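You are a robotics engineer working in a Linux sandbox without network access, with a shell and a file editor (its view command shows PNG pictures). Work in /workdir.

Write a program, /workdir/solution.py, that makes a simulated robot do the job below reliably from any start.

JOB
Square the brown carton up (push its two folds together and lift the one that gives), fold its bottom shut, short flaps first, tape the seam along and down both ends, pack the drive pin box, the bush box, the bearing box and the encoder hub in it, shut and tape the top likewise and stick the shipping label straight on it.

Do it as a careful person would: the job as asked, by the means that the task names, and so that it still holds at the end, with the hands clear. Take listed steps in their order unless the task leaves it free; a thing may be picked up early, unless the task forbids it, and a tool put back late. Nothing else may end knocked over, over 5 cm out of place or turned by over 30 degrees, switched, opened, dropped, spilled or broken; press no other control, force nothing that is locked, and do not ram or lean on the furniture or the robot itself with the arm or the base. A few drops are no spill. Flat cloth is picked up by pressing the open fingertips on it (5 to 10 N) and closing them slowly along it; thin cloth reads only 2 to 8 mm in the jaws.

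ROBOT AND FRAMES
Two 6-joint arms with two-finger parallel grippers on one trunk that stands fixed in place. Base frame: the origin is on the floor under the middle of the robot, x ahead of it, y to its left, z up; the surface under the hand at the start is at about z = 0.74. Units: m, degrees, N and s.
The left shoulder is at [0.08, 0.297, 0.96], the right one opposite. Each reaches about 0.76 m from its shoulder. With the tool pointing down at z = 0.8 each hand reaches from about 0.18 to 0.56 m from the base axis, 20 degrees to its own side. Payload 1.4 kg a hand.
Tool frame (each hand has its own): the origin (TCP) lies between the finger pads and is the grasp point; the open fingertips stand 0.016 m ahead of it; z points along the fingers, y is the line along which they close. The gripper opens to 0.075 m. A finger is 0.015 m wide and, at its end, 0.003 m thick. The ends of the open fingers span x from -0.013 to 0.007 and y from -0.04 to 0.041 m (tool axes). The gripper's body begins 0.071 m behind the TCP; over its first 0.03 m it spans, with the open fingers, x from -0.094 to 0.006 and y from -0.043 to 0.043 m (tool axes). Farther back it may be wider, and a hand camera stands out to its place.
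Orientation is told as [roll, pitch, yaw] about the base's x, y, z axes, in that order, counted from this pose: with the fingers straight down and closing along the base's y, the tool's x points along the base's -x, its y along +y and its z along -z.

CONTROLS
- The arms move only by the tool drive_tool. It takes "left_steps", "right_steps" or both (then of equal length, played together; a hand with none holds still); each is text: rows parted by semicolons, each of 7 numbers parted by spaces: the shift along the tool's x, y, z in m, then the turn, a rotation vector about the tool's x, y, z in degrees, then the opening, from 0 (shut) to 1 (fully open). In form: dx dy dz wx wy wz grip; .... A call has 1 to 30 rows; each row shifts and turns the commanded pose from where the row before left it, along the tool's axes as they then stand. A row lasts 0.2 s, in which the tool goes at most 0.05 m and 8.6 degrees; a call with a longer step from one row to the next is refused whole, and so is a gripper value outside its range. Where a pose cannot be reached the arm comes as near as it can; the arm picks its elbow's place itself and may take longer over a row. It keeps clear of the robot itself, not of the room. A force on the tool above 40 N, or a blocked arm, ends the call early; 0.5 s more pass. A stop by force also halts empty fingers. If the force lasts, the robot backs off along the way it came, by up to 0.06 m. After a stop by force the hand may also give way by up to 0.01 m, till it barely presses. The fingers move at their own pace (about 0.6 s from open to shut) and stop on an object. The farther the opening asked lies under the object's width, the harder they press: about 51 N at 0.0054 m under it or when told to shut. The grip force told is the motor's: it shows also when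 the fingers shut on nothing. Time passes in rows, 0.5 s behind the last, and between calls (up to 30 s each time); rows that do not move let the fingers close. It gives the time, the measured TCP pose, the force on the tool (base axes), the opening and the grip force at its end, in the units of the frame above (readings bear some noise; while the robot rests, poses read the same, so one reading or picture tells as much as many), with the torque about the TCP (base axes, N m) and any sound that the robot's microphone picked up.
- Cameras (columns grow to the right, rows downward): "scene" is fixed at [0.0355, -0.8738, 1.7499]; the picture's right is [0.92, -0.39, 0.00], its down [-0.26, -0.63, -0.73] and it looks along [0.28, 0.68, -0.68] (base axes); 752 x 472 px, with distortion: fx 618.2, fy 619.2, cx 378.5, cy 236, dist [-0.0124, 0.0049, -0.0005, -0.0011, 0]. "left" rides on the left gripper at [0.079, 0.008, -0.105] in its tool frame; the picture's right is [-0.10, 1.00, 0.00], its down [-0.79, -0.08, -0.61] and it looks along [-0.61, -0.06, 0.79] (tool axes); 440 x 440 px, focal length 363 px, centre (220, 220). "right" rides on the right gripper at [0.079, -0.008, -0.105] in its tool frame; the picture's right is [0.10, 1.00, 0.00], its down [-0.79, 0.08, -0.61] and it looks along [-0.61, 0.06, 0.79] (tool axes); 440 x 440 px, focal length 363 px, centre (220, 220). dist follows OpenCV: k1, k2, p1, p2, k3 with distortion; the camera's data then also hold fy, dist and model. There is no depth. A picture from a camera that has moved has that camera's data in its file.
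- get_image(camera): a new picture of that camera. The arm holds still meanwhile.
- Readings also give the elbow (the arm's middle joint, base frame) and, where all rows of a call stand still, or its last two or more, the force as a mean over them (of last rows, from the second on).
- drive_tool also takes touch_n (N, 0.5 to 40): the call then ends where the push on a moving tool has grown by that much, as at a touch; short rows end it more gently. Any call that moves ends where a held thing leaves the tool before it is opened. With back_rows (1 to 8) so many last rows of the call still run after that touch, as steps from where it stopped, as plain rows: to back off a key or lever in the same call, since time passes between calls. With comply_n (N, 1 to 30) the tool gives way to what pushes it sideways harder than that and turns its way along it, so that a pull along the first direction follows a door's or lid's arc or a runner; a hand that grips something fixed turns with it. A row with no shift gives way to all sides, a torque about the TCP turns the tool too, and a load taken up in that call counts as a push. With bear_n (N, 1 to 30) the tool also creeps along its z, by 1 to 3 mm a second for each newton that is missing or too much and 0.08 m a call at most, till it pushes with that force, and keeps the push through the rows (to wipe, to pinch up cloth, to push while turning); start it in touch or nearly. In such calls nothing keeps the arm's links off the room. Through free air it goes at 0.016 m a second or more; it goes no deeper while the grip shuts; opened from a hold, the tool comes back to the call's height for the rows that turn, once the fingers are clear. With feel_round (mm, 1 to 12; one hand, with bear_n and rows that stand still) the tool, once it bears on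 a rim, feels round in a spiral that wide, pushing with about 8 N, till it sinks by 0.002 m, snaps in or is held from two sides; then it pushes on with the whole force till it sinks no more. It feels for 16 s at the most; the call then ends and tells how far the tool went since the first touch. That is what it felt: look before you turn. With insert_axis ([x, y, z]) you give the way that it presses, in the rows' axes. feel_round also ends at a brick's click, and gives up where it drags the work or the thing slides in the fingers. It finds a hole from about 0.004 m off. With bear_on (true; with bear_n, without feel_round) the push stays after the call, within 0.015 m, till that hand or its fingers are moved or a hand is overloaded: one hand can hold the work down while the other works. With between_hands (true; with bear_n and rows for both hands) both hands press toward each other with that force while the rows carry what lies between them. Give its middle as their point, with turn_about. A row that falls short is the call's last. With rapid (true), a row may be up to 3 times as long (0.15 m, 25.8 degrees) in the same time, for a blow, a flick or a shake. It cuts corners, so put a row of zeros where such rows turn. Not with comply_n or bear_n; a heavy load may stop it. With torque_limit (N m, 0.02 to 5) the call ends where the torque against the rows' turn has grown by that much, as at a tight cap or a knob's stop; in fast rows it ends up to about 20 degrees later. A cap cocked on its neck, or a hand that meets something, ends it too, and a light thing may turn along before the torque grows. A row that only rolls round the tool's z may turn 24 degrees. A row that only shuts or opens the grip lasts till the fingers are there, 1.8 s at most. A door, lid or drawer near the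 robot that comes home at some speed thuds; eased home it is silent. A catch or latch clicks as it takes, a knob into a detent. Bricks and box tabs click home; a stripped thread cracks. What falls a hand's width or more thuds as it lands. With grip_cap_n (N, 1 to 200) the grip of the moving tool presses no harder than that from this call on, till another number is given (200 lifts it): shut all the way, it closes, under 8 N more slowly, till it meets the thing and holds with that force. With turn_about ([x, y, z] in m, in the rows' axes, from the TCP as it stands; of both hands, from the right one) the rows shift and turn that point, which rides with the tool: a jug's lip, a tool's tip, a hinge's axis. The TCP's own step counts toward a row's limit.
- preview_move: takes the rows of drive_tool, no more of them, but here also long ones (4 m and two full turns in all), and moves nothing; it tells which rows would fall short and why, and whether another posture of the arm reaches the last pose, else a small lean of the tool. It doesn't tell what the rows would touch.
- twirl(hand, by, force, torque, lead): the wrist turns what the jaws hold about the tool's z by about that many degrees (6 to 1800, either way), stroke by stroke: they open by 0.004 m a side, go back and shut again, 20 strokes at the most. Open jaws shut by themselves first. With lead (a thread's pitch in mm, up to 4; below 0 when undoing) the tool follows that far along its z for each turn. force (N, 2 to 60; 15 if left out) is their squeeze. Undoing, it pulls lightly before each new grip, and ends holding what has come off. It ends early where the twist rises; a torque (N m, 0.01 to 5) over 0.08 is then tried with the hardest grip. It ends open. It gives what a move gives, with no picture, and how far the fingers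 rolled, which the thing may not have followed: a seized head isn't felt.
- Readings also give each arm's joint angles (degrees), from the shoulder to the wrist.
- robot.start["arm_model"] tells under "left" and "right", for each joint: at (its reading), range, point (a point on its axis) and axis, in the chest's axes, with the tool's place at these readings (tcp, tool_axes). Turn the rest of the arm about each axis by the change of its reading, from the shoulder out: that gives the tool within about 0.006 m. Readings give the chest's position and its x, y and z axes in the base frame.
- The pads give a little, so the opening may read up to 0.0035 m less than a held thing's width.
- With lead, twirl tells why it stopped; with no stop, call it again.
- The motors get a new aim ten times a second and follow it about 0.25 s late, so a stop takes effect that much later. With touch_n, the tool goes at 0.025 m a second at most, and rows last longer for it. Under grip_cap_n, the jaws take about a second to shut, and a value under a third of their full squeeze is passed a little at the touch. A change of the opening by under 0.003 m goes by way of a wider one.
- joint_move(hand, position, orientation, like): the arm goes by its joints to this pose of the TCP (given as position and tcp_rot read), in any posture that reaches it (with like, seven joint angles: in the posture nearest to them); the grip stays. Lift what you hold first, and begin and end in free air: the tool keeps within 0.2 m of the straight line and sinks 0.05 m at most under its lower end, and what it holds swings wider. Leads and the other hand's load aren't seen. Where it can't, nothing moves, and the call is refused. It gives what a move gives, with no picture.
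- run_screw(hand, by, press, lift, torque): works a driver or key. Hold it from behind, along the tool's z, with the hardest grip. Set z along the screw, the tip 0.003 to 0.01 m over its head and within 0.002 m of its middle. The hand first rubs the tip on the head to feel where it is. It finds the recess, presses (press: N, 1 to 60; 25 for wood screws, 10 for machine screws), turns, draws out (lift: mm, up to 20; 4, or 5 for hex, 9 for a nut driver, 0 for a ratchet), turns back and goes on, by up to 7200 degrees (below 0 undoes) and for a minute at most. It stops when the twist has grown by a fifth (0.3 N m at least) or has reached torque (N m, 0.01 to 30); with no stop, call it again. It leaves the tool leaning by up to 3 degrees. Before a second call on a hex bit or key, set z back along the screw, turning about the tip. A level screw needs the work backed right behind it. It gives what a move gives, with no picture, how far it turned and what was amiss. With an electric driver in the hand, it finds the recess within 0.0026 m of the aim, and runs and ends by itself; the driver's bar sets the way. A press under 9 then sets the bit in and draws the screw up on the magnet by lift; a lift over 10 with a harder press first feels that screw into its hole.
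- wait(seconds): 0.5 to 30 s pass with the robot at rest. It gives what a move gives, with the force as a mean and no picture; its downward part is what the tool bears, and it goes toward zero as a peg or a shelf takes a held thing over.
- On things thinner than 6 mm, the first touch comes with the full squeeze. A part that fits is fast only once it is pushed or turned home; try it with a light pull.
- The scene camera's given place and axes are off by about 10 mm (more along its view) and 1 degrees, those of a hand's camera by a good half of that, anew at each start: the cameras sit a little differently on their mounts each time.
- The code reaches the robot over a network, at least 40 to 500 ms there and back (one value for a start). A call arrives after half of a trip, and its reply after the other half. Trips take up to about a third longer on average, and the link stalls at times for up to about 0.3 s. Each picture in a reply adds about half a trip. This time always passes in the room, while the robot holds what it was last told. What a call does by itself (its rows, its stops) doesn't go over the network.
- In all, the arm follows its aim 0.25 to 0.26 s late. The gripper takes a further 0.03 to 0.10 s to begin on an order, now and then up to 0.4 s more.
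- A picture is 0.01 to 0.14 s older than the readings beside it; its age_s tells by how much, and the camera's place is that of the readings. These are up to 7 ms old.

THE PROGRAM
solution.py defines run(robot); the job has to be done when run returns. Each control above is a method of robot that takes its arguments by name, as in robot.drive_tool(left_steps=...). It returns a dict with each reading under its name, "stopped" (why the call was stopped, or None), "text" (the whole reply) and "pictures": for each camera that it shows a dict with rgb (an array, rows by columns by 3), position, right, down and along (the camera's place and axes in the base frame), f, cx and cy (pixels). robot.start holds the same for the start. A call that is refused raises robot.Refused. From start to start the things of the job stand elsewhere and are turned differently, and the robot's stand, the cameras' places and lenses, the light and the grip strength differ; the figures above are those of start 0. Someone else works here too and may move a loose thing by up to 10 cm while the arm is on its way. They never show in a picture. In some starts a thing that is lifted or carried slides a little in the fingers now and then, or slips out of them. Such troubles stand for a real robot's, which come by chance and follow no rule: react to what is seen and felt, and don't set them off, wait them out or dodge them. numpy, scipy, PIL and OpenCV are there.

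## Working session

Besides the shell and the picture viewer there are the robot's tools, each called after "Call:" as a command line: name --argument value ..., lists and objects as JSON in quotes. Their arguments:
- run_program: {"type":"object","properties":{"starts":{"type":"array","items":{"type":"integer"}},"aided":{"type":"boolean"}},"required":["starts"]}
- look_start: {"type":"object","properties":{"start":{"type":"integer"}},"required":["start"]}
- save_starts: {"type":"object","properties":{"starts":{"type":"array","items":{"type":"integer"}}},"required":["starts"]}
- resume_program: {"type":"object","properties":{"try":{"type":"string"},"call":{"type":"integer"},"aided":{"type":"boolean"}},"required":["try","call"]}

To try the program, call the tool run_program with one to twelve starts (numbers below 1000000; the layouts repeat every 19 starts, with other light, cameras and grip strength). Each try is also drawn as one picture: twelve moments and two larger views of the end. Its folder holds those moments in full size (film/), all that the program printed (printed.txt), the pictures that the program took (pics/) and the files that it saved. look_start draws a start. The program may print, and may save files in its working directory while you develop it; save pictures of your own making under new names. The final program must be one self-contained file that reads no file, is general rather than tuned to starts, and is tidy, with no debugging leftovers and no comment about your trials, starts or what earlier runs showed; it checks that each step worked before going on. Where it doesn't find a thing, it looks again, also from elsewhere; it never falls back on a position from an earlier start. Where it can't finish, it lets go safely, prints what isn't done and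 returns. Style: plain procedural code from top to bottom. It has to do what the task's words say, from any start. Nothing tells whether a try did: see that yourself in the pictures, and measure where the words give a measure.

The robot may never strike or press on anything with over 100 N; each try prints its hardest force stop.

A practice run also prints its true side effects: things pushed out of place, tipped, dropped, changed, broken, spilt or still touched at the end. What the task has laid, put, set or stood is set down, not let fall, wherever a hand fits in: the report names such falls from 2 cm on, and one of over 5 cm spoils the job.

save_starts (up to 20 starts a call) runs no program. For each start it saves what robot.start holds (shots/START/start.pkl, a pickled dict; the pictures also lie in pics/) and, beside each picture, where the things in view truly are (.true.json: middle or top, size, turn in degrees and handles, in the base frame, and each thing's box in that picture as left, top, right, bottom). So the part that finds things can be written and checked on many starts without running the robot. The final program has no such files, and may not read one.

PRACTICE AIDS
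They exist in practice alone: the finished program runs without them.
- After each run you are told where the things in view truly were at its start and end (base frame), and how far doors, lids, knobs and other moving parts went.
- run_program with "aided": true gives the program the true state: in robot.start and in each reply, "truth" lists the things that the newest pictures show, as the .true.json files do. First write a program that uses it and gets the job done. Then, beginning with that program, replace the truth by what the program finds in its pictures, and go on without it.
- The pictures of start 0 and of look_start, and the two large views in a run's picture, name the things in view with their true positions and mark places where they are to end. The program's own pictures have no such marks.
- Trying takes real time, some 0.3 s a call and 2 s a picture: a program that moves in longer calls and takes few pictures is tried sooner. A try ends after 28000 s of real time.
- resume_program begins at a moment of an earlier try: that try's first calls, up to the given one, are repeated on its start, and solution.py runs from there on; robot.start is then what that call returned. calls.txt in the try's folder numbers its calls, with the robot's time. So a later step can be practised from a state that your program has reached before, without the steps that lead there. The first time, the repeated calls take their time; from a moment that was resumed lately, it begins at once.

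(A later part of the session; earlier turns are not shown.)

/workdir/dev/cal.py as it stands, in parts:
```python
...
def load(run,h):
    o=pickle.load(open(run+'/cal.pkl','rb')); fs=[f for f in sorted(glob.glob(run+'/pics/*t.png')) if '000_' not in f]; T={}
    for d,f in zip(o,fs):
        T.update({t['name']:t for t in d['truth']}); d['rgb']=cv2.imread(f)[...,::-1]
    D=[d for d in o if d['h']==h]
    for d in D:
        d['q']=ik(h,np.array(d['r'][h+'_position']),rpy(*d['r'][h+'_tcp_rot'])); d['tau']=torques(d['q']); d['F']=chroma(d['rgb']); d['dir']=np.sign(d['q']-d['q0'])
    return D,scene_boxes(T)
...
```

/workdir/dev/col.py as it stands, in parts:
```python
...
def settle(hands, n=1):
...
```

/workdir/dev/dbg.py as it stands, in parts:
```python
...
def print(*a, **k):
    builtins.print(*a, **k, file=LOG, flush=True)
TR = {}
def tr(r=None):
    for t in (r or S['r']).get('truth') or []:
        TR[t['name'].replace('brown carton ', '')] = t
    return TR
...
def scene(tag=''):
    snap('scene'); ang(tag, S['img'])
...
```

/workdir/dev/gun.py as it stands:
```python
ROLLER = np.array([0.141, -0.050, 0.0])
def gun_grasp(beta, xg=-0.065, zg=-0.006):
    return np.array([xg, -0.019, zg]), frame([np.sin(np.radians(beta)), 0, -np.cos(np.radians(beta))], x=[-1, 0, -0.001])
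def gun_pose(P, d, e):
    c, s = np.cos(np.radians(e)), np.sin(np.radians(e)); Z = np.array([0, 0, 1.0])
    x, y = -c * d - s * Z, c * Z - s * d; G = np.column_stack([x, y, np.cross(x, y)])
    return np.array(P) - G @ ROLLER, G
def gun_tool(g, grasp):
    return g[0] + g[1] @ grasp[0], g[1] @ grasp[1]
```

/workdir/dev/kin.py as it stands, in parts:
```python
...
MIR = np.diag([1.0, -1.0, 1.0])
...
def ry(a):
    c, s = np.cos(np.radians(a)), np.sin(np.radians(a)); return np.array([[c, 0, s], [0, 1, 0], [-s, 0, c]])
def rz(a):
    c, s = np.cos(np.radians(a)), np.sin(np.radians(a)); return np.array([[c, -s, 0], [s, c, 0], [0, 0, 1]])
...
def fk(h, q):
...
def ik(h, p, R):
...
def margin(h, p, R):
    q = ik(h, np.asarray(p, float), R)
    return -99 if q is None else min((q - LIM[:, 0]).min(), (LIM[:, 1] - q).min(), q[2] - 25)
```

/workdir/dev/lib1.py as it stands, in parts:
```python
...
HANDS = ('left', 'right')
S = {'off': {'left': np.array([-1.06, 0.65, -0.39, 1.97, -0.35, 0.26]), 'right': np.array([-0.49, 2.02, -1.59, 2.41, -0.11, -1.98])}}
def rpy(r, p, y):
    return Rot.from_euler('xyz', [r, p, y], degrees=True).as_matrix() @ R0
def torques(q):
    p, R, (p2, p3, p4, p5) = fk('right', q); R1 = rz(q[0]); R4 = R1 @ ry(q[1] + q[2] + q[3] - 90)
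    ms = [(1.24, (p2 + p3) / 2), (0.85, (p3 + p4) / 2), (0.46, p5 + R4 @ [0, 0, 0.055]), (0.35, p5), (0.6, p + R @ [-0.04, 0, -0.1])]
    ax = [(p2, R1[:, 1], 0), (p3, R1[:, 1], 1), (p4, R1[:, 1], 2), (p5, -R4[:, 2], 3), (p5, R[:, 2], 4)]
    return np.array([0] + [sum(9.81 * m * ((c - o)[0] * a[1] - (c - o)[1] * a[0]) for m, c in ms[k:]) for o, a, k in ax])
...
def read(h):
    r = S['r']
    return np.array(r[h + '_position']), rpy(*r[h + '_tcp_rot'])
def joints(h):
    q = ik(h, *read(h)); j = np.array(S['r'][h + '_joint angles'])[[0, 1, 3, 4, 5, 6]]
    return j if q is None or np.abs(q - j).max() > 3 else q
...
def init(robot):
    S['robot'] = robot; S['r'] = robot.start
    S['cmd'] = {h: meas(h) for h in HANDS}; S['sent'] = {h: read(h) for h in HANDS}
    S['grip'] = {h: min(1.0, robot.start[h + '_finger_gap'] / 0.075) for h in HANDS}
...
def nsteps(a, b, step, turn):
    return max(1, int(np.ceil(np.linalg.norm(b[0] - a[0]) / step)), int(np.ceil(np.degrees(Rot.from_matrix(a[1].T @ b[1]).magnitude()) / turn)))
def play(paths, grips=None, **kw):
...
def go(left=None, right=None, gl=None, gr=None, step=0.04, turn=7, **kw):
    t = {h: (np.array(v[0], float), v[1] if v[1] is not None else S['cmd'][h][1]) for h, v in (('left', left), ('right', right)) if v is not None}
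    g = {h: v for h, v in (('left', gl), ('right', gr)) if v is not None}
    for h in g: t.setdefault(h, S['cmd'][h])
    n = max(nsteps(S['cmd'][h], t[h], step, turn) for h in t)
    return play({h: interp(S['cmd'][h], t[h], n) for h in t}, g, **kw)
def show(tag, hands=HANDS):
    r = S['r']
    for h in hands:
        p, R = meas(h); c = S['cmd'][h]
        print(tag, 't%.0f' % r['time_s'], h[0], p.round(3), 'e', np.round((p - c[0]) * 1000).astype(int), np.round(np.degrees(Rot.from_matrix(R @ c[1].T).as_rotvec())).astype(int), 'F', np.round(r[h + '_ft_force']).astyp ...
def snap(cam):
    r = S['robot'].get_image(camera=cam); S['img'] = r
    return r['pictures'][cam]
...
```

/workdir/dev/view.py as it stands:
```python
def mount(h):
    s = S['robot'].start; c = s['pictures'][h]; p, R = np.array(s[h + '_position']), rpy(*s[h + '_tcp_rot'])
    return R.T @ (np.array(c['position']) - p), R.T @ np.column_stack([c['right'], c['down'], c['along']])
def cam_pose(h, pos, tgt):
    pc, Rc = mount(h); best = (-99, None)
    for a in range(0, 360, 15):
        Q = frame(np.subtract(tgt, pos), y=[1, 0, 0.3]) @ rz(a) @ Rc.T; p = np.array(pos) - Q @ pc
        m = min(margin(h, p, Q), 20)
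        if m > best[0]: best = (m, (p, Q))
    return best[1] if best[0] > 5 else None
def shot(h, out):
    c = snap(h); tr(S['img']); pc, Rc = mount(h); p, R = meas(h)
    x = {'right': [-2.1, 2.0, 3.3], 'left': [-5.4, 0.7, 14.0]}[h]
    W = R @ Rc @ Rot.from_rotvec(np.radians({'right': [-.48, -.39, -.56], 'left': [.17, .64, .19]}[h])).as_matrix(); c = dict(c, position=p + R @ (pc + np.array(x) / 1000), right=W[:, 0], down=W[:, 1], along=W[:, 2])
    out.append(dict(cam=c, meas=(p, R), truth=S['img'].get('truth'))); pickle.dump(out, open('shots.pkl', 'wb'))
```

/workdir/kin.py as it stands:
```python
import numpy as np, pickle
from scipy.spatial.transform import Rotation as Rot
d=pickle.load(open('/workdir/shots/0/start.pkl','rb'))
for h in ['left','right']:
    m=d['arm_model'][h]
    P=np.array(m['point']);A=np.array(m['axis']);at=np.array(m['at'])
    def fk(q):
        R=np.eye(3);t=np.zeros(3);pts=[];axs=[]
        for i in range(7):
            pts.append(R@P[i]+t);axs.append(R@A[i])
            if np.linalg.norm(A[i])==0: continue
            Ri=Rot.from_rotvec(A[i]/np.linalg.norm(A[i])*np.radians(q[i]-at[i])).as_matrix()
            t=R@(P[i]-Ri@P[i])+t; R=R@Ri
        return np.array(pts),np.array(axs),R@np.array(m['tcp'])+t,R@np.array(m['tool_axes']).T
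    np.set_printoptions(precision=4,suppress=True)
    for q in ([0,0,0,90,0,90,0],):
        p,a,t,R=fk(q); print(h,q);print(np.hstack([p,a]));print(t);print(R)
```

Call:
run_program --starts '[16]' --aided true

```text
start 16: the program ran to its end; ended at 51 s after 32 calls; force stops 0; side effects: spares gun is still touched; picture: runs/014_start16/film.png
truly, at the start (base frame, m): brown carton middle [0.375, -0.115, 0.742], turned -90.0 degrees; drive pin box middle [0.316, 0.285, 0.755], turned 128.0 degrees; brown carton inside top [0.33, -0.115, 0.828], turned -90.0 degrees; bush box middle [0.241, 0.154, 0.755], turned -159.0 degrees; bearing box middle [0.274, 0.041, 0.75], turned -92.0 degrees; encoder hub middle [0.36, 0.08, 0.753], turned -90.0 degrees; shipping label middle [0.49, 0.13, 0.815], turned -90.0 degrees; brown carton front bottom flap middle [0.281, -0.115, 0.742], turned to 0.0 degrees (shut 90.0, open 0.0); brown carton left bottom flap middle [0.285, -0.08, 0.749], turned to 0.0 degrees (shut 90.0, open 0.0); brown carton left wall middle [0.375, -0.08, 0.749], turned to 2.0 degrees (shut 90.0, open 0.0); brown carton back bottom flap middle [0.281, -0.285, 0.752], turned to 0.0 degrees (shut 90.0, open 0.0); brown carton back wall middle [0.375, -0.285, 0.752], turned to 178.0 degrees (shut 90.0, open 0.0); brown carton left top flap middle [0.465, -0.08, 0.749], turned to 0.0 degrees (shut 90.0, open 0.0); brown carton front top flap middle [0.469, -0.115, 0.742], turned to 0.0 degrees (shut 90.0, open 0.0); label feeder middle [0.516, 0.13, 0.777], turned -90.0 degrees; brown carton right bottom flap middle [0.285, -0.32, 0.745], turned to -0.0 degrees (shut 90.0, open 0.0)
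truly, at the end (base frame, m): brown carton middle [0.375, -0.115, 0.742], turned -90.0 degrees; drive pin box middle [0.316, 0.285, 0.755], turned 128.0 degrees; bush box middle [0.241, 0.154, 0.755], turned -159.0 degrees; bearing box middle [0.274, 0.041, 0.75], turned -92.0 degrees; encoder hub middle [0.36, 0.08, 0.753], turned -90.0 degrees; shipping label middle [0.49, 0.13, 0.815], turned -90.0 degrees; red tape gun middle [0.415, -0.301, 0.924], turned -66.0 degrees; brown carton back wall middle [0.375, -0.285, 0.752], turned to 178.0 degrees (shut 90.0, open 0.0); brown carton back top flap middle [0.469, -0.285, 0.752], turned to 0.0 degrees (shut 90.0, open 0.0); brown carton right wall middle [0.375, -0.32, 0.745], turned to 2.0 degrees (shut 90.0, open 0.0); brown carton right top flap middle [0.465, -0.32, 0.745], turned to -0.0 degrees (shut 90.0, open 0.0); brown carton back bottom flap middle [0.281, -0.285, 0.752], turned to 0.0 degrees (shut 90.0, open 0.0); brown carton right bottom flap middle [0.285, -0.32, 0.745], turned to -0.0 degrees (shut 90.0, open 0.0); brown carton front top flap middle [0.469, -0.115, 0.742], turned to 0.0 degrees (shut 90.0, open 0.0); brown carton left wall middle [0.375, -0.08, 0.749], turned to 2.0 degrees (shut 90.0, open 0.0); brown carton left top flap middle [0.465, -0.08, 0.749], turned to 0.0 degrees (shut 90.0, open 0.0)
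truly, parts that move: brown carton front bottom flap turns from 90 (shut) to 0 (open) degrees: 0 at the start, 0 to 0 on the way, 0 at the end; brown carton left bottom flap turns from 90 (shut) to 0 (open) degrees: 0 at the start, 0 to 0 on the way, 0 at the end; brown carton left wall turns from 90 (shut) to 0 (open) degrees: 2 at the start, 2 to 2 on the way, 2 at the end; brown carton back bottom flap turns from 90 (shut) to 0 (open) degrees: 0 at the start, 0 to 0 on the way, 0 at the end; brown carton back wall turns from 90 (shut) to 0 (open) degrees: 178 at the start, 178 to 178 on the way, 178 at the end; brown carton left top flap turns from 90 (shut) to 0 (open) degrees: 0 at the start, 0 to 0 on the way, 0 at the end; brown carton front top flap turns from 90 (shut) to 0 (open) degrees: 0 at the start, 0 to 0 on the way, 0 at the end; brown carton right bottom flap turns from 90 (shut) to 0 (open) degrees: -0 at the start, -0 to -0 on the way, -0 at the end
```

```bash
cd /workdir; ./L; CROP=200,0,672,472 ./M 5 0.8 '1,10p'
```

```text
gripped t9 r [ 0.341 -0.54   0.762] e [0 1 2] [0 0 0] F [ 1 -1  3] g0.022 [-39  34 111  24  83 -42]
lifted t11 r [ 0.336 -0.539  0.81 ] e [ 0 -2 -3] [0 0 0] F [ 1 -1 -5] g0.021 [-39  28 108  34  83 -42]
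     wall 2 bot[lrfb] 0,0,?,0 top ?,?,?,0 ([0.375, -0.115, 0.742], -90.0, 0)
   gun lifted {'centre': [0.388, -0.501, 0.796], 'yaw': 5.0, 'tilt': 10, 'handles': [[0.297, -0.527, 0.812]], 'foot_top_z': [0.741, 0.852]}
down t14 r [ 0.331 -0.579  0.772] e [7 3 6] [ 1 -2  0] F [ 0  0 10] g0.022 [-44  36 104  35  78 -80]
     wall 2 bot[lrfb] 0,0,?,0 top ?,?,?,0 ([0.375, -0.115, 0.742], -90.0, 0)
   gun parked {'centre': [0.37, -0.519, 0.769], 'yaw': 37.0, 'tilt': 0, 'handles': [[0.306, -0.59, 0.769]], 'foot_top_z': [0.74, 0.798]}
gripped t28 r [ 0.335 -0.573  0.761] e [-3  0  0] [0 0 0] F [-1  1  2] g0.022 [-57  40 107  31  76  87]
lifted t30 r [ 0.33  -0.576  0.834] e [-3 -6 -9] [-2  1  0] F [ 0  0 -6] g0.022 [-57  31 102  45  77  87]
   gun lifted {'centre': [0.364, -0.52, 0.838], 'yaw': 37.0, 'tilt': 2, 'handles': [[0.3, -0.589, 0.841]], 'foot_top_z': [0.803, 0.873]}
e60 t40 r [ 0.411 -0.287  1.045] e [-10   2 -25] [2 6 0] F [ 3 -1 -2] g0.022 [  0 -33 143  -4  78 -29]
     wall 2 bot[lrfb] ?,0,?,0 top ?,0,0,0 ([0.375, -0.115, 0.742], -90.0, 0)
   gun  {'centre': [0.415, -0.319, 1.006], 'yaw': -77.0, 'tilt': 87, 'handles': [[0.4, -0.265, 1.082]], 'foot_top_z': [0.839, 1.173]}
   kin [ 0.4159 -0.3305  0.9996] [ 0.4033 -0.2755  1.0767] want [ 0.4307 -0.3344  1.0271]
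e90 t42 r [ 0.452 -0.39   1.072] e [-4 -2 -9] [ 0  3 -2] F [-1  0 -5] g0.022 [-28 -13 122   2  46 -15]
     wall 2 bot[lrfb] 0,0,?,0 top ?,0,?,0 ([0.375, -0.115, 0.742], -90.0, 0)
   gun  {'centre': [0.45, -0.398, 1.021], 'yaw': 133.0, 'tilt': 89, 'handles': [[0.447, -0.384, 1.115]], 'foot_top_z': [0.865, 1.178]}
   kin [ 0.4494 -0.4093  1.0116] [ 0.4483 -0.3935  1.1058] want [ 0.4571 -0.407   1.021 ]
e30 t48 r [ 0.387 -0.206  0.985] e [ -5   3 -22] [1 5 1] F [ 1  1 -3] g0.022 [ 34 -25 163 -38 114 -52]
     wall 2 bot[lrfb] ?,?,?,0 top 0,0,0,0 ([0.375, -0.115, 0.742], -90.0, 0)
   gun  {'centre': [0.404, -0.26, 0.968], 'yaw': -66.0, 'tilt': 89, 'handles': [[0.367, -0.18, 1.004]], 'foot_top_z': [0.833, 1.104]}
   kin [ 0.4018 -0.2657  0.9691] [ 0.3724 -0.1823  1.0055] want [ 0.4068 -0.2687  0.9938]
e50 t50 r [ 0.404 -0.259  0.959] e [ -6  -1 -15] [ 1  4 -1] F [ 2  1 -6] g0.022 [ 13 -24 165 -39  93 -37]
     wall 2 bot[lrfb] ?,0,?,0 top 0,0,0,0 ([0.375, -0.115, 0.742], -90.0, 0)
   gun  {'centre': [0.415, -0.301, 0.924], 'yaw': -66.0, 'tilt': 91, 'handles': [[0.387, -0.236, 0.987]], 'foot_top_z': [0.764, 1.084]}
   kin [ 0.4135 -0.3112  0.924 ] [ 0.3932 -0.2425  0.9873] want [ 0.4221 -0.3108  0.9402]
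```

View /workdir/v/a.png

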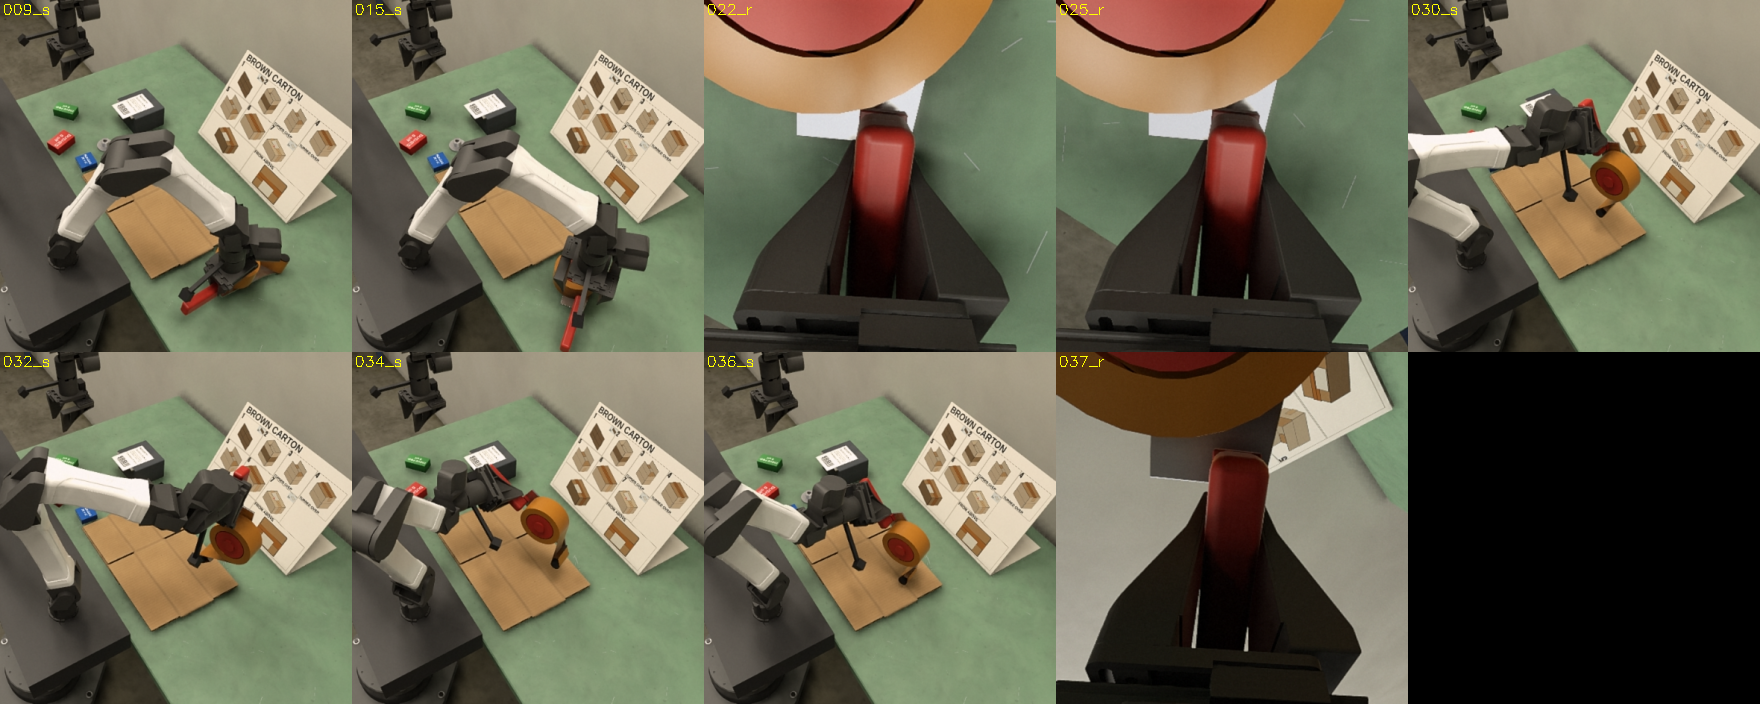

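```bash
cd /workdir; cat >> dev/col.py <<'E'
def jgo2(t, grips=None, rate=7):
    q0 = {h: ik(h, *S['cmd'][h]) for h in t}; q1 = {h: ik(h, np.asarray(t[h][0], float), t[h][1]) for h in t}
    n0 = int(max(np.abs(q1[h] - q0[h]).max() for h in t) / rate) + 1
    for n in range(n0, n0 + 80):
        ps = {h: [fk(h, q0[h] + (q1[h] - q0[h]) * i / n)[:2] for i in range(n + 1)] for h in t}
        if all(nsteps(a, b, 0.047, 8.2) == 1 for h in t for a, b in zip(ps[h], ps[h][1:])): break
    return play({h: ps[h][1:] for h in t}, grips)
E
cat > dev/e8.py <<'E'
def pick(h, p, R):
    jgo2({h: (p + [0, 0, 0.09], R)}, {h: 1.0}); go(**{h: (p + [0, 0, 0.02], R)}); settle([h]); c = S['cmd'][h]
    go(**{h: (c[0] - [0, 0, 0.02], c[1])}, step=0.01); go(**{'g' + h[0]: 0}); show('gripped', [h])
def run(robot):
    init(robot); tr(); out = []; rng = np.random.default_rng(int(abs(robot.start['left_position'][0]) * 1e4))
    pick('left', np.array([0.316, 0.285, 0.762]), rpy(0, 0, -52)); go(left=([0.33, 0.3, 0.95], None))
    g0 = (np.array([0.394, -0.521, 0.769]), rz(5)); a = gun_grasp(-10, -0.05)
    pick('right', *gun_tool(g0, a))
    p, R = gun_tool(g0, a); go(right=(p + [0, 0, 0.05], R), step=0.015); scene(); print(TR['red tape gun'])
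    g1 = (np.array([0.36, -0.54, 0.769]), rz(38))
    p, R = gun_tool(g1, a); go(right=(p + [0, 0, 0.05], R)); go(right=(p + [0, 0, 0.006], R), step=0.01); go(gr=1)
    go(right=(p + [0, 0, 0.1], R)); scene()
    t = TR['red tape gun']; g1 = (np.array(t['centre']) - [0.003, 0.007, 0], rz(t['yaw']))
    b = gun_grasp(20, -0.055); b = (b[0], b[1] @ rz(180))
    pick('right', *gun_tool(g1, b))
    p, R = gun_tool(g1, b); go(right=(p + [0, 0, 0.22], R))
    jgo2({'right': gun_tool(gun_pose([0.44, -0.40, 0.90], rz(110)[:, 0], 80), b)})
    snap('left'); snap('right'); print([t['name'] for t in S['img']['truth']]); S['r'] = robot.wait(seconds=0.5); print([t['name'] for t in S['r']['truth']])
    for i in range(70):
        t = {}
        for k in range(300):
            c = gun_tool(gun_pose([rng.uniform(.36, .5), rng.uniform(-.48, -.22), rng.uniform(.85, .95)], rz(rng.uniform(90, 140))[:, 0], rng.uniform(30, 95)), b)
            if margin('right', *c) > 8 and ik('right', *c)[1] > -35: t['right'] = c; break
        for k in range(300):
            c = (np.array([rng.uniform(.28, .58), rng.uniform(.2, .65), rng.uniform(.88, 1.0)]), rpy(rng.uniform(-45, 45), rng.uniform(-50, 25), 0) @ rz(rng.uniform(-110, 110)))
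            if margin('left', *c) > 8 and ik('left', *c)[1] > -15: t['left'] = c; break
        q0 = {h: joints(h) for h in HANDS}
        jgo2(t); S['r'] = robot.wait(seconds=0.5)
        T = {x['name']: x for x in S['r']['truth']}
        if 'red tape gun' not in T: snap('right'); T.update({x['name']: x for x in S['img']['truth']})
        if 'drive pin box' not in T: snap('left'); T.update({x['name']: x for x in S['img']['truth']})
        out.append(dict(r={k: v for k, v in S['r'].items() if k not in ('truth', 'pictures', 'text')}, gun=T.get('red tape gun'), box=T.get('drive pin box'), q0=q0, q={h: joints(h) for h in HANDS}, qc={h: ik(h, *S['sent'][h]) for h in HANDS}))
        pickle.dump(out, open('id.pkl', 'wb'))
        if i % 23 == 0: snap('left'); snap('right')
E
./mk.sh dev/lib1.py dev/kin.py dev/col.py dev/dbg.py dev/view.py dev/gun.py dev/e8.py
```

```text
(no output)
```

Call:
run_program --starts '[16,35,54]' --aided true

```text
start 16: the program ran to its end; ended at 362 s after 176 calls; force stops 0; side effects: spares gun is still touched; picture: runs/015_start16/film.png
truly, at the start (base frame, m): brown carton middle [0.375, -0.115, 0.742], turned -90.0 degrees; drive pin box middle [0.316, 0.285, 0.755], turned 128.0 degrees; brown carton inside top [0.33, -0.115, 0.828], turned -90.0 degrees; bush box middle [0.241, 0.154, 0.755], turned -159.0 degrees; bearing box middle [0.274, 0.041, 0.75], turned -92.0 degrees; encoder hub middle [0.36, 0.08, 0.753], turned -90.0 degrees; shipping label middle [0.49, 0.13, 0.815], turned -90.0 degrees; brown carton front bottom flap middle [0.281, -0.115, 0.742], turned to 0.0 degrees (shut 90.0, open 0.0); brown carton left bottom flap middle [0.285, -0.08, 0.749], turned to 0.0 degrees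 (shut 90.0, open 0.0); brown carton left wall middle [0.375, -0.08, 0.749], turned to 2.0 degrees (shut 90.0, open 0.0); brown carton back bottom flap middle [0.281, -0.285, 0.752], turned to 0.0 degrees (shut 90.0, open 0.0); brown carton back wall middle [0.375, -0.285, 0.752], turned to 178.0 degrees (shut 90.0, open 0.0); brown carton left top flap middle [0.465, -0.08, 0.749], turned to 0.0 degrees (shut 90.0, open 0.0); brown carton front top flap middle [0.469, -0.115, 0.742], turned to 0.0 degrees (shut 90.0, open 0.0); label feeder middle [0.516, 0.13, 0.777], turned -90.0 degrees; brown carton right bottom flap middle [0.285, -0.32, 0.745], turned to -0.0 degrees (shut 90.0, open 0.0)
truly, at the end (base frame, m): drive pin box middle [0.548, 0.326, 0.755], turned 129.0 degrees; brown carton inside top [0.33, -0.115, 0.828], turned -90.0 degrees; bearing box middle [0.274, 0.041, 0.75], turned -92.0 degrees; encoder hub middle [0.36, 0.08, 0.753], turned -90.0 degrees; shipping label middle [0.49, 0.13, 0.815], turned -90.0 degrees; red tape gun middle [0.467, -0.153, 0.972], turned -80.0 degrees; brown carton left top flap middle [0.465, -0.08, 0.749], turned to 0.0 degrees (shut 90.0, open 0.0); brown carton front top flap middle [0.469, -0.115, 0.742], turned to 0.0 degrees (shut 90.0, open 0.0); brown carton left wall middle [0.375, -0.08, 0.749], turned to 2.0 degrees (shut 90.0, open 0.0); brown carton left bottom flap middle [0.285, -0.08, 0.749], turned to 0.0 degrees (shut 90.0, open 0.0); brown carton back top flap middle [0.469, -0.285, 0.752], turned to 0.0 degrees (shut 90.0, open 0.0); brown carton front bottom flap middle [0.281, -0.115, 0.742], turned to 0.0 degrees (shut 90.0, open 0.0); label feeder middle [0.516, 0.13, 0.777], turned -90.0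 degrees; brown carton back wall middle [0.375, -0.285, 0.752], turned to 178.0 degrees (shut 90.0, open 0.0); brown carton right top flap middle [0.465, -0.32, 0.745], turned to -0.0 degrees (shut 90.0, open 0.0); brown carton right wall middle [0.375, -0.32, 0.745], turned to 2.0 degrees (shut 90.0, open 0.0)
truly, parts that move: brown carton front bottom flap turns from 90 (shut) to 0 (open) degrees: 0 at the start, 0 to 0 on the way, 0 at the end; brown carton left bottom flap turns from 90 (shut) to 0 (open) degrees: 0 at the start, 0 to 0 on the way, 0 at the end; brown carton left wall turns from 90 (shut) to 0 (open) degrees: 2 at the start, 2 to 2 on the way, 2 at the end; brown carton back bottom flap turns from 90 (shut) to 0 (open) degrees: 0 at the start, 0 to 0 on the way, 0 at the end; brown carton back wall turns from 90 (shut) to 0 (open) degrees: 178 at the start, 178 to 178 on the way, 178 at the end; brown carton left top flap turns from 90 (shut) to 0 (open) degrees: 0 at the start, 0 to 0 on the way, 0 at the end; brown carton front top flap turns from 90 (shut) to 0 (open) degrees: 0 at the start, 0 to 0 on the way, 0 at the end; brown carton right bottom flap turns from 90 (shut) to 0 (open) degrees: -0 at the start, -0 to -0 on the way, -0 at the end

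start 35: the program ran to its end; ended at 354 s after 176 calls; force stops 0; side effects: spares gun is still touched; picture: runs/015_start35/film.png
truly, at the start (base frame, m): brown carton middle [0.375, -0.115, 0.742], turned -90.0 degrees; drive pin box middle [0.316, 0.285, 0.755], turned 128.0 degrees; brown carton inside top [0.33, -0.115, 0.828], turned -90.0 degrees; bush box middle [0.241, 0.154, 0.755], turned -159.0 degrees; bearing box middle [0.274, 0.041, 0.75], turned -92.0 degrees; encoder hub middle [0.36, 0.08, 0.753], turned -90.0 degrees; shipping label middle [0.49, 0.13, 0.815], turned -90.0 degrees; brown carton left bottom flap middle [0.285, -0.08, 0.749], turned to 0.0 degrees (shut 90.0, open 0.0); brown carton front bottom flap middle [0.281, -0.115, 0.742], turned to 0.0 degrees (shut 90.0, open 0.0); brown carton left wall middle [0.375, -0.08, 0.749], turned to 2.0 degrees (shut 90.0, open 0.0); brown carton back bottom flap middle [0.281, -0.285, 0.752], turned to 0.0 degrees (shut 90.0, open 0.0); brown carton back wall middle [0.375, -0.285, 0.752], turned to 178.0 degrees (shut 90.0, open 0.0); brown carton left top flap middle [0.465, -0.08, 0.749], turned to 0.0 degrees (shut 90.0, open 0.0); label feeder middle [0.516, 0.13, 0.777], turned -90.0 degrees; brown carton front top flap middle [0.469, -0.115, 0.742], turned to 0.0 degrees (shut 90.0, open 0.0); brown carton right bottom flap middle [0.285, -0.32, 0.745], turned to -0.0 degrees (shut 90.0, open 0.0)
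truly, at the end (base frame, m): drive pin box middle [0.503, 0.376, 0.761], turned -129.0 degrees; brown carton inside top [0.33, -0.115, 0.828], turned -90.0 degrees; bearing box middle [0.274, 0.041, 0.75], turned -92.0 degrees; shipping label middle [0.49, 0.13, 0.815], turned -90.0 degrees; red tape gun middle [0.423, -0.31, 1.042], turned 21.0 degrees; label feeder middle [0.516, 0.13, 0.777], turned -90.0 degrees; brown carton back wall middle [0.375, -0.285, 0.752], turned to 178.0 degrees (shut 90.0, open 0.0); brown carton back top flap middle [0.469, -0.285, 0.752], turned to 0.0 degrees (shut 90.0, open 0.0); brown carton right wall middle [0.375, -0.32, 0.745], turned to 2.0 degrees (shut 90.0, open 0.0); brown carton right top flap middle [0.465, -0.32, 0.745], turned to -0.0 degrees (shut 90.0, open 0.0); brown carton back bottom flap middle [0.281, -0.285, 0.752], turned to 0.0 degrees (shut 90.0, open 0.0); brown carton right bottom flap middle [0.285, -0.32, 0.745], turned to -0.0 degrees (shut 90.0, open 0.0); brown carton front top flap middle [0.469, -0.115, 0.742], turned to 0.0 degrees (shut 90.0, open 0.0); brown carton left wall middle [0.375, -0.08, 0.749], turned to 2.0 degrees (shut 90.0, open 0.0); brown carton left top flap middle [0.465, -0.08, 0.749], turned to 0.0 degrees (shut 90.0, open 0.0); brown carton front bottom flap middle [0.281, -0.115, 0.742], turned to 0.0 degrees (shut 90.0, open 0.0)
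truly, parts that move: brown carton left bottom flap turns from 90 (shut) to 0 (open) degrees: 0 at the start, 0 to 0 on the way, 0 at the end; brown carton front bottom flap turns from 90 (shut) to 0 (open) degrees: 0 at the start, 0 to 0 on the way, 0 at the end; brown carton left wall turns from 90 (shut) to 0 (open) degrees: 2 at the start, 2 to 2 on the way, 2 at the end; brown carton back bottom flap turns from 90 (shut) to 0 (open) degrees: 0 at the start, 0 to 0 on the way, 0 at the end; brown carton back wall turns from 90 (shut) to 0 (open) degrees: 178 at the start, 178 to 178 on the way, 178 at the end; brown carton left top flap turns from 90 (shut) to 0 (open) degrees: 0 at the start, 0 to 0 on the way, 0 at the end; brown carton front top flap turns from 90 (shut) to 0 (open) degrees: 0 at the start, 0 to 0 on the way, 0 at the end; brown carton right bottom flap turns from 90 (shut) to 0 (open) degrees: -0 at the start, -0 to -0 on the way, -0 at the end

start 54: the program ran to its end; ended at 347 s after 176 calls; force stops 0; side effects: spares gun is still touched; spare pins is still touched; picture: runs/015_start54/film.png
truly, at the start (base frame, m): brown carton middle [0.375, -0.115, 0.742], turned -90.0 degrees; drive pin box middle [0.316, 0.285, 0.755], turned 128.0 degrees; brown carton inside top [0.33, -0.115, 0.828], turned -90.0 degrees; bush box middle [0.241, 0.154, 0.755], turned -159.0 degrees; bearing box middle [0.274, 0.041, 0.75], turned -92.0 degrees; encoder hub middle [0.36, 0.08, 0.753], turned -90.0 degrees; shipping label middle [0.49, 0.13, 0.815], turned -90.0 degrees; brown carton left bottom flap middle [0.285, -0.08, 0.749], turned to 0.0 degrees (shut 90.0, open 0.0); brown carton front bottom flap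 middle [0.281, -0.115, 0.742], turned to 0.0 degrees (shut 90.0, open 0.0); label feeder middle [0.516, 0.13, 0.777], turned -90.0 degrees; brown carton left wall middle [0.375, -0.08, 0.749], turned to 2.0 degrees (shut 90.0, open 0.0); brown carton left top flap middle [0.465, -0.08, 0.749], turned to 0.0 degrees (shut 90.0, open 0.0); brown carton back bottom flap middle [0.281, -0.285, 0.752], turned to 0.0 degrees (shut 90.0, open 0.0); brown carton front top flap middle [0.469, -0.115, 0.742], turned to 0.0 degrees (shut 90.0, open 0.0); brown carton back wall middle [0.375, -0.285, 0.752], turned to 178.0 degrees (shut 90.0, open 0.0); brown carton right bottom flap middle [0.285, -0.32, 0.745], turned to -0.0 degrees (shut 90.0, open 0.0)
truly, at the end (base frame, m): drive pin box middle [0.441, 0.368, 0.945], turned -120.0 degrees; brown carton inside top [0.33, -0.115, 0.828], turned -90.0 degrees; bush box middle [0.241, 0.154, 0.755], turned -159.0 degrees; bearing box middle [0.274, 0.041, 0.75], turned -92.0 degrees; encoder hub middle [0.36, 0.08, 0.753], turned -90.0 degrees; red tape gun middle [0.401, -0.378, 1.022], turned -91.0 degrees; brown carton back wall middle [0.375, -0.285, 0.752], turned to 178.0 degrees (shut 90.0, open 0.0); label feeder middle [0.516, 0.13, 0.777], turned -90.0 degrees; brown carton right wall middle [0.375, -0.32, 0.745], turned to 2.0 degrees (shut 90.0, open 0.0); brown carton back top flap middle [0.469, -0.285, 0.752], turned to 0.0 degrees (shut 90.0, open 0.0); brown carton right top flap middle [0.465, -0.32, 0.745], turned to -0.0 degrees (shut 90.0, open 0.0); brown carton back bottom flap middle [0.281, -0.285, 0.752], turned to 0.0 degrees (shut 90.0, open 0.0); brown carton right bottom flap middle [0.285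, -0.32, 0.745], turned to -0.0 degrees (shut 90.0, open 0.0); brown carton front top flap middle [0.469, -0.115, 0.742], turned to 0.0 degrees (shut 90.0, open 0.0); brown carton left wall middle [0.375, -0.08, 0.749], turned to 2.0 degrees (shut 90.0, open 0.0); brown carton front bottom flap middle [0.281, -0.115, 0.742], turned to 0.0 degrees (shut 90.0, open 0.0)
truly, parts that move: brown carton left bottom flap turns from 90 (shut) to 0 (open) degrees: 0 at the start, 0 to 0 on the way, 0 at the end; brown carton front bottom flap turns from 90 (shut) to 0 (open) degrees: 0 at the start, 0 to 0 on the way, 0 at the end; brown carton left wall turns from 90 (shut) to 0 (open) degrees: 2 at the start, 2 to 2 on the way, 2 at the end; brown carton left top flap turns from 90 (shut) to 0 (open) degrees: 0 at the start, 0 to 0 on the way, 0 at the end; brown carton back bottom flap turns from 90 (shut) to 0 (open) degrees: 0 at the start, 0 to 0 on the way, 0 at the end; brown carton front top flap turns from 90 (shut) to 0 (open) degrees: 0 at the start, 0 to 0 on the way, 0 at the end; brown carton back wall turns from 90 (shut) to 0 (open) degrees: 178 at the start, 178 to 178 on the way, 178 at the end; brown carton right bottom flap turns from 90 (shut) to 0 (open) degrees: -0 at the start, -0 to -0 on the way, -0 at the end
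```

```bash
cd /workdir; for s in 16 35 54; do cut -c1-250 runs/015_start$s/log.txt | head -20; tail -3 runs/015_start$s/printed.txt; ls runs/015_start$s/pics | wc -l; done
```

```text
gripped t8 l [0.321 0.284 0.758] e [-1 -1  1] [0 0 0] F [ 1 -1  4] g0.042 [ 11  25 132  21  90 -43]
gripped t17 r [ 0.337 -0.54   0.771] e [-12   8  10] [2 3 0] F [-2 -1 15] g0.024 [-33  49  86  53  96 -37]
     wall 2 bot[lrfb] ?,0,?,0 top ?,0,?,0 ([0.375, -0.115, 0.742], -90.0, 0)
{'name': 'red tape gun', 'centre': [0.413, -0.513, 0.801], 'size': [0.307, 0.125, 0.058], 'yaw': 4.0, 'tilt': 0, 'foot_top_z': [0.772, 0.831], 'handles': [[0.321, -0.538, 0.802]]}
     wall 2 bot[lrfb] 0,0,?,0 top ?,?,?,0 ([0.375, -0.115, 0.742], -90.0, 0)
gripped t36 r [ 0.34  -0.575  0.762] e [-1  0  1] [0 0 0] F [ 1 -3  4] g0.022 [-58  42 105  32  70  87]
['brown carton', 'drive pin box', 'bush box', 'bearing box', 'encoder hub', 'shipping label', 'red tape gun', 'label feeder', 'brown carton back top flap', 'brown carton right wall', 'brown carton back wall', 'brown carton right bottom flap', 'brown 
['brown carton', 'drive pin box', 'bush box', 'bearing box', 'encoder hub', 'shipping label', 'red tape gun', 'label feeder', 'brown carton back top flap', 'brown carton right wall', 'brown carton back wall', 'brown carton right bottom flap', 'brown 
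  >> ['heard: thud', 'stopped in row 14 (left hand): the held thing left the tool; the commanded pose is now the measured one']
30
gripped t8 l [0.321 0.284 0.759] e [-2 -1  1] [0 0 0] F [-2  0  3] g0.042 [ 11  25 132  21  90 -42]
gripped t17 r [ 0.338 -0.54   0.772] e [-11   8  13] [2 3 0] F [ 1  0 19] g0.022 [-33  49  86  53  96 -37]
     wall 2 bot[lrfb] ?,0,?,0 top ?,0,?,0 ([0.375, -0.115, 0.742], -90.0, 0)
{'name': 'red tape gun', 'centre': [0.412, -0.512, 0.801], 'size': [0.307, 0.125, 0.058], 'yaw': 4.0, 'tilt': 0, 'foot_top_z': [0.771, 0.831], 'handles': [[0.32, -0.536, 0.801]]}
     wall 2 bot[lrfb] ?,0,?,0 top ?,0,?,0 ([0.375, -0.115, 0.742], -90.0, 0)
gripped t34 r [ 0.341 -0.574  0.762] e [-3  0  0] [0 0 0] F [0 2 3] g0.022 [-58  42 106  31  71  88]
['drive pin box', 'bush box', 'bearing box', 'encoder hub', 'shipping label', 'red tape gun', 'label feeder', 'brown carton right top flap', 'brown carton back top flap', 'brown carton right wall', 'brown carton back wall', 'brown carton right bottom
['drive pin box', 'bush box', 'bearing box', 'encoder hub', 'shipping label', 'red tape gun', 'label feeder', 'brown carton right top flap', 'brown carton back top flap', 'brown carton right wall', 'brown carton back wall', 'brown carton right bottom
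  >> ['heard: thud']
  >> ['stopped in row 1 (left hand): the held thing left the tool; the commanded pose is now the measured one']
30
gripped t7 l [0.322 0.283 0.76 ] e [-1 -3  1] [0 0 0] F [-2 -1  5] g0.042 [ 11  24 131  21  90 -42]
gripped t17 r [ 0.336 -0.538  0.771] e [-13   9  13] [2 3 0] F [-1  0 18] g0.023 [-33  49  86  54  96 -37]
     wall 2 bot[lrfb] ?,0,?,0 top ?,0,?,0 ([0.375, -0.115, 0.742], -90.0, 0)
{'name': 'red tape gun', 'centre': [0.414, -0.511, 0.802], 'size': [0.307, 0.125, 0.058], 'yaw': 5.0, 'tilt': 1, 'foot_top_z': [0.772, 0.833], 'handles': [[0.322, -0.536, 0.801]]}
     wall 2 bot[lrfb] ?,0,?,0 top ?,0,?,0 ([0.375, -0.115, 0.742], -90.0, 0)
gripped t34 r [ 0.344 -0.576  0.762] e [-2 -1  1] [0 0 0] F [-1  1  3] g0.022 [-58  43 104  32  70  87]
['brown carton', 'drive pin box', 'brown carton inside', 'bush box', 'bearing box', 'encoder hub', 'shipping label', 'red tape gun', 'label feeder', 'brown carton right top flap', 'brown carton back top flap', 'brown carton right wall', 'brown carton
['brown carton', 'drive pin box', 'brown carton inside', 'bush box', 'bearing box', 'encoder hub', 'shipping label', 'red tape gun', 'label feeder', 'brown carton right top flap', 'brown carton back top flap', 'brown carton right wall', 'brown carton
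30
```

```bash
cd /workdir; cat > dev/id.py <<'P'
exec(open('dev/lib1.py').read()); exec(open('dev/kin.py').read()); exec(open('dev/gun.py').read())
from scipy.optimize import least_squares
def axes(q):
    p,R,(p2,p3,p4,p5)=fk('right',q); R1=rz(q[0]); R4=R1@ry(q[1]+q[2]+q[3]-90)
    return [(np.array([.06,-.3,.96]),np.array([0,0,1.])),(p2,R1[:,1]),(p3,R1[:,1]),(p4,R1[:,1]),(p5,-R4[:,2]),(p5,R[:,2])]
def jt(q,P,F,T=np.zeros(3)): return np.array([a@(np.cross(P-o,F)+T) for o,a in axes(q)])
if __name__=='__main__':
  for s in (16,35,54):
    o=pickle.load(open('runs/015_start%d/id.pkl'%s,'rb'))
    print(s,'box in tool frame over time'); 
    for i,d in enumerate(o[::5]):
        p,R,_=fk('left',d['q']['left']); p2,R2,_=fk('right',d['q']['right']); 
        print(i*5,'%.0f'%d['r']['time_s'],(R.T@(d['box']['centre']-p)*1000).round(0),d['r']['left_finger_gap'],(R2.T@(d['gun']['centre']-p2)*1000).round(0),(R2.T@(d['gun']['handles'][0]-p2)*1000).round(0),d['r']['right_finger_gap'])
P
python3 dev/id.py
```

```text
16 box in tool frame over time
0 50 [13. -2.  6.] 0.0418 [ 56. -16.  16.] [-32.   4. -14.] 0.0218
5 74 [10.  3.  6.] 0.0418 [ 56. -12.  17.] [-33.   3. -15.] 0.0218
10 97 [-74.   8. 128.] 0.0 [ 53. -15.  17.] [-35.   6. -14.] 0.0218
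15 119 [-255. -115.   53.] 0.0 [ 57. -17.  15.] [-32.   1. -14.] 0.0218
20 140 [ 38.  -7. 214.] 0.0 [ 55. -16.  17.] [-34.  -1. -15.] 0.0218
25 160 [-249. -155.  179.] 0.0 [ 56. -13.  17.] [-33.   3. -14.] 0.0218
30 182 [ 65. 104. 222.] 0.0 [ 50. -16.  16.] [-38.  -1. -18.] 0.0218
35 205 [ 11. 167.  81.] 0.0 [ 51. -15.  17.] [-36.  -1. -17.] 0.0218
40 225 [-179. -300.  165.] 0.0 [ 52. -16.  18.] [-34.   6. -13.] 0.0218
45 251 [ -25. -246.   36.] 0.0 [ 60. -14.  22.] [-27.   2. -14.] 0.0218
50 272 [-23. -42. 283.] 0.0 [ 62. -17.  21.] [-26.   0. -13.] 0.0218
55 296 [-77.  90. 261.] 0.0 [ 58. -13.  23.] [-28.   7. -13.] 0.0218
60 322 [ 204. -246.   58.] 0.0 [ 62. -14.  21.] [-25.   5. -13.] 0.0218
65 341 [  -2. -350.  226.] 0.0 [ 60. -14.  22.] [-28.   1. -13.] 0.0218
35 box in tool frame over time
0 46 [12. -5.  8.] 0.0418 [ 54. -17.  16.] [-34.  -0. -15.] 0.022
5 69 [10. -1.  4.] 0.0418 [ 50. -12.  19.] [-36.   9. -15.] 0.0217
10 91 [12. -2.  5.] 0.0418 [ 56. -14.  18.] [-31.   2. -16.] 0.0217
15 115 [ 8. -7.  7.] 0.0418 [ 57. -14.  24.] [-27.   1. -17.] 0.0217
20 134 [-49. 197.  73.] 0.0 [ 61. -15.  23.] [-24.   4. -14.] 0.0217
25 155 [ 36. 131. 209.] 0.0 [ 61. -10.  25.] [-24.   8. -13.] 0.0217
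30 178 [114. 197.  41.] 0.0 [ 57. -15.  24.] [-28.  -0. -17.] 0.0217
35 202 [266. -90.  71.] 0.0 [ 60. -15.  25.] [-24.   6. -13.] 0.0217
40 226 [-180.  163.  116.] 0.0 [ 58. -13.  25.] [-28.   0. -17.] 0.0217
45 247 [-22. -91. 296.] 0.0 [ 61. -15.  24.] [-23.   5. -14.] 0.0217
50 273 [-19. 176. 183.] 0.0 [ 60. -15.  25.] [-25.  -0. -16.] 0.0217
55 293 [ 14.  12. 237.] 0.0 [ 53. -14.  25.] [-31.   0. -16.] 0.0217
60 312 [ 71. -13. 242.] 0.0 [ 62. -13.  24.] [-24.   4. -14.] 0.0217
65 335 [ -84. -254.  -82.] 0.0 [ 62. -15.  23.] [-23.   2. -14.] 0.0217
54 box in tool frame over time
0 47 [ 9. -0.  6.] 0.0418 [ 51. -13.  16.] [-37.  -0. -17.] 0.0218
5 66 [ 9. -3.  5.] 0.0418 [ 57. -16.  16.] [-31.   3. -14.] 0.0218
10 83 [18. -3.  7.] 0.0418 [ 57. -12.  16.] [-32.   4. -14.] 0.0218
15 105 [15.  4.  9.] 0.0418 [ 53. -16.  16.] [-36.  -1. -16.] 0.0218
20 130 [16. -3.  8.] 0.0418 [ 53. -12.  18.] [-34.  10. -14.] 0.0218
25 155 [11. -4.  8.] 0.0418 [ 55. -10.  17.] [-33.   7. -15.] 0.0218
30 178 [13. -2. 10.] 0.0418 [ 49. -14.  18.] [-37.   9. -15.] 0.0218
35 199 [ 6. -9. 10.] 0.0418 [ 52. -13.  18.] [-35.   8. -14.] 0.0218
40 219 [11. -5.  9.] 0.0418 [ 57. -15.  16.] [-32.   2. -14.] 0.0218
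45 238 [11.  1.  8.] 0.0418 [ 56. -12.  17.] [-33.   4. -14.] 0.0218
50 262 [12. -2.  7.] 0.0418 [ 54. -12.  18.] [-34.   3. -14.] 0.0218
55 288 [12. -5.  8.] 0.0418 [ 57. -17.  16.] [-32.   4. -13.] 0.0218
60 309 [15. -8.  8.] 0.0418 [ 51. -15.  18.] [-36.   8. -14.] 0.0218
65 331 [14. -4.  6.] 0.0418 [ 54. -15.  17.] [-34.   0. -15.] 0.0218
```

```bash
cd /workdir; cat > dev/id2.py <<'P'
exec(open('dev/id.py').read().split("if __name__")[0])
def data(s,h,rng):
    o=pickle.load(open('runs/015_start%d/id.pkl'%s,'rb')); D=[]
    for i in rng:
        d=o[i]; q=d['q'][h]; p,R,_=fk('right',q); M=MIR if h=='left' else np.eye(3)
        P=np.array([d['box']['centre']] if h=='left' else [d['gun']['centre'],d['gun']['handles'][0]])@M
        cm=P[0] if h=='left' else P[0]+(P[0]-P[1])*0.1
        tau=torques(q)+jt(q,cm,np.array([0,0,-9.81*(0.12 if h=='left' else 0.5)]))
        D.append(dict(q=q,P=P,tau=tau,dir=np.sign(q-d['q0'][h]),dq=d['qc'][h]-q,F=np.array(d['r'][h+'_ft_force']),T=np.array(d['r'][h+'_ft_torque']),h=h))
    return D
def fit(D,use,pr=True):
    n=len(D[0]['P'])
    sig=np.r_[[2]*6,np.array([.01,.2,.3,1,1,1])*use[0]+1e-6,np.ones(6)*use[1]+1e-6,np.ones(6)*use[2]+1e-6,np.ones(6)*use[3]+1e-6,[100]*3*n]
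    def res(x):
        r=[]
        for d in D:
            dq=x[:6]+x[6:12]*d['tau']+x[12:18]*np.tanh(d['tau']/0.05)+x[18:24]*d['dir']+x[24:30]*(d['q']-[0,0,110,20,90,0])/90
            p,R,_=fk('right',d['q']+dq); r.append(((p+x[30:].reshape(n,3)@R.T/1000)-d['P']).ravel()*1000)
        return np.r_[np.concatenate(r)/1.0,x/sig]
    s=least_squares(res,np.zeros(len(sig)),x_scale=sig); r=s.fun[:-len(sig)]
    print(use,'rms',r.reshape(-1,3).std(0).round(2))
    if pr: print(s.x[:30].reshape(5,6).round(2),s.x[30:].round(1))
    return s.x,r
if __name__=='__main__':
  for s,h,rng in ((54,'left',range(70)),(54,'right',range(70)),(16,'right',range(42)),(35,'right',range(22,70))):
    D=data(s,h,rng); print('=====',s,h)
    for use in ((0,0,0,0),(1,0,0,0),(1,1,0,0),(1,1,1,0),(1,1,1,1)): fit(D,use,use==(1,1,1,0) or use==(1,1,1,1) and s==54)
P
python3 dev/id2.py
```

```text
===== 54 left
(0, 0, 0, 0) rms [1.33 2.55 1.37]
(1, 0, 0, 0) rms [0.73 2.62 0.68]
(1, 1, 0, 0) rms [0.73 2.54 0.74]
(1, 1, 1, 0) rms [0.79 1.99 0.68]
[[ 0.02  1.44 -2.12  1.64 -0.49  0.  ]
 [ 0.   -0.08  0.23  0.59 -1.35  0.05]
 [-0.    0.36 -0.53  0.01  0.4  -0.32]
 [-0.24 -0.02  0.03 -0.02 -0.03 -0.14]
 [-0.   -0.    0.   -0.   -0.    0.  ]] [10.1  1.1  6.2]
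(1, 1, 1, 1) rms [0.86 1.07 0.54]
[[-0.28  1.18 -2.52  1.64 -0.56  0.  ]
 [-0.   -0.04  0.35  0.4  -0.94  0.06]
 [-0.    0.3  -0.63  0.05  0.19  0.21]
 [-0.09 -0.05 -0.01 -0.   -0.06  0.19]
 [-1.34  0.02  0.46  0.12 -0.83  0.4 ]] [9.8 1.  5.8]
===== 54 right
(0, 0, 0, 0) rms [0.89 1.29 1.18]
(1, 0, 0, 0) rms [0.7  1.25 0.71]
(1, 1, 0, 0) rms [0.69 1.23 0.71]
(1, 1, 1, 0) rms [0.68 1.   0.66]
[[-0.04  1.5  -0.1   0.77 -0.22 -0.01]
 [-0.   -0.1  -0.11  0.78  0.05 -0.93]
 [ 0.    0.38 -0.03  0.19  0.11 -0.19]
 [-0.15 -0.05 -0.01 -0.   -0.09  0.07]
 [-0.    0.    0.   -0.    0.   -0.  ]] [ 46.2 -18.5  15.4 -40.6   0.4 -18.4]
(1, 1, 1, 1) rms [0.73 0.78 0.61]
[[-0.    1.61 -0.94  1.61 -0.38 -0.01]
 [-0.   -0.07 -0.03  0.42  0.87 -0.9 ]
 [ 0.    0.4  -0.24  0.4   0.19  0.  ]
 [-0.09 -0.06 -0.02  0.02  0.    0.1 ]
 [-0.85 -0.63  0.22 -0.1   0.17 -0.44]] [ 45.8 -19.7  13.9 -40.7   0.  -20.2]
===== 16 right
(0, 0, 0, 0) rms [0.89 1.27 1.77]
(1, 0, 0, 0) rms [0.8  1.14 1.29]
(1, 1, 0, 0) rms [0.79 1.14 1.29]
(1, 1, 1, 0) rms [0.79 1.04 1.23]
[[-0.13  1.55 -0.86  0.33 -0.16 -0.  ]
 [ 0.   -0.08  0.01  0.81 -0.27 -1.88]
 [ 0.    0.39 -0.22  0.08  0.03 -0.33]
 [-0.12 -0.07 -0.01  0.02 -0.1  -0.07]
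 [-0.   -0.    0.   -0.   -0.   -0.  ]] [ 47.5 -16.5  15.  -39.6   1.6 -18.5]
(1, 1, 1, 1) rms [0.76 0.9  1.2 ]
===== 35 right
(0, 0, 0, 0) rms [0.71 1.26 1.14]
(1, 0, 0, 0) rms [0.6  1.22 0.6 ]
(1, 1, 0, 0) rms [0.6  1.22 0.6 ]
(1, 1, 1, 0) rms [0.56 1.03 0.55]
[[-0.18  1.31 -0.16  0.59 -0.49 -0.01]
 [ 0.   -0.08 -0.07  0.77  0.34 -2.32]
 [-0.    0.33 -0.04  0.15 -0.   -0.02]
 [-0.17 -0.05 -0.   -0.02 -0.1   0.04]
 [-0.    0.    0.   -0.    0.   -0.  ]] [ 50.9 -18.   23.6 -32.7   0.4 -18. ]
(1, 1, 1, 1) rms [0.6  0.85 0.53]
```

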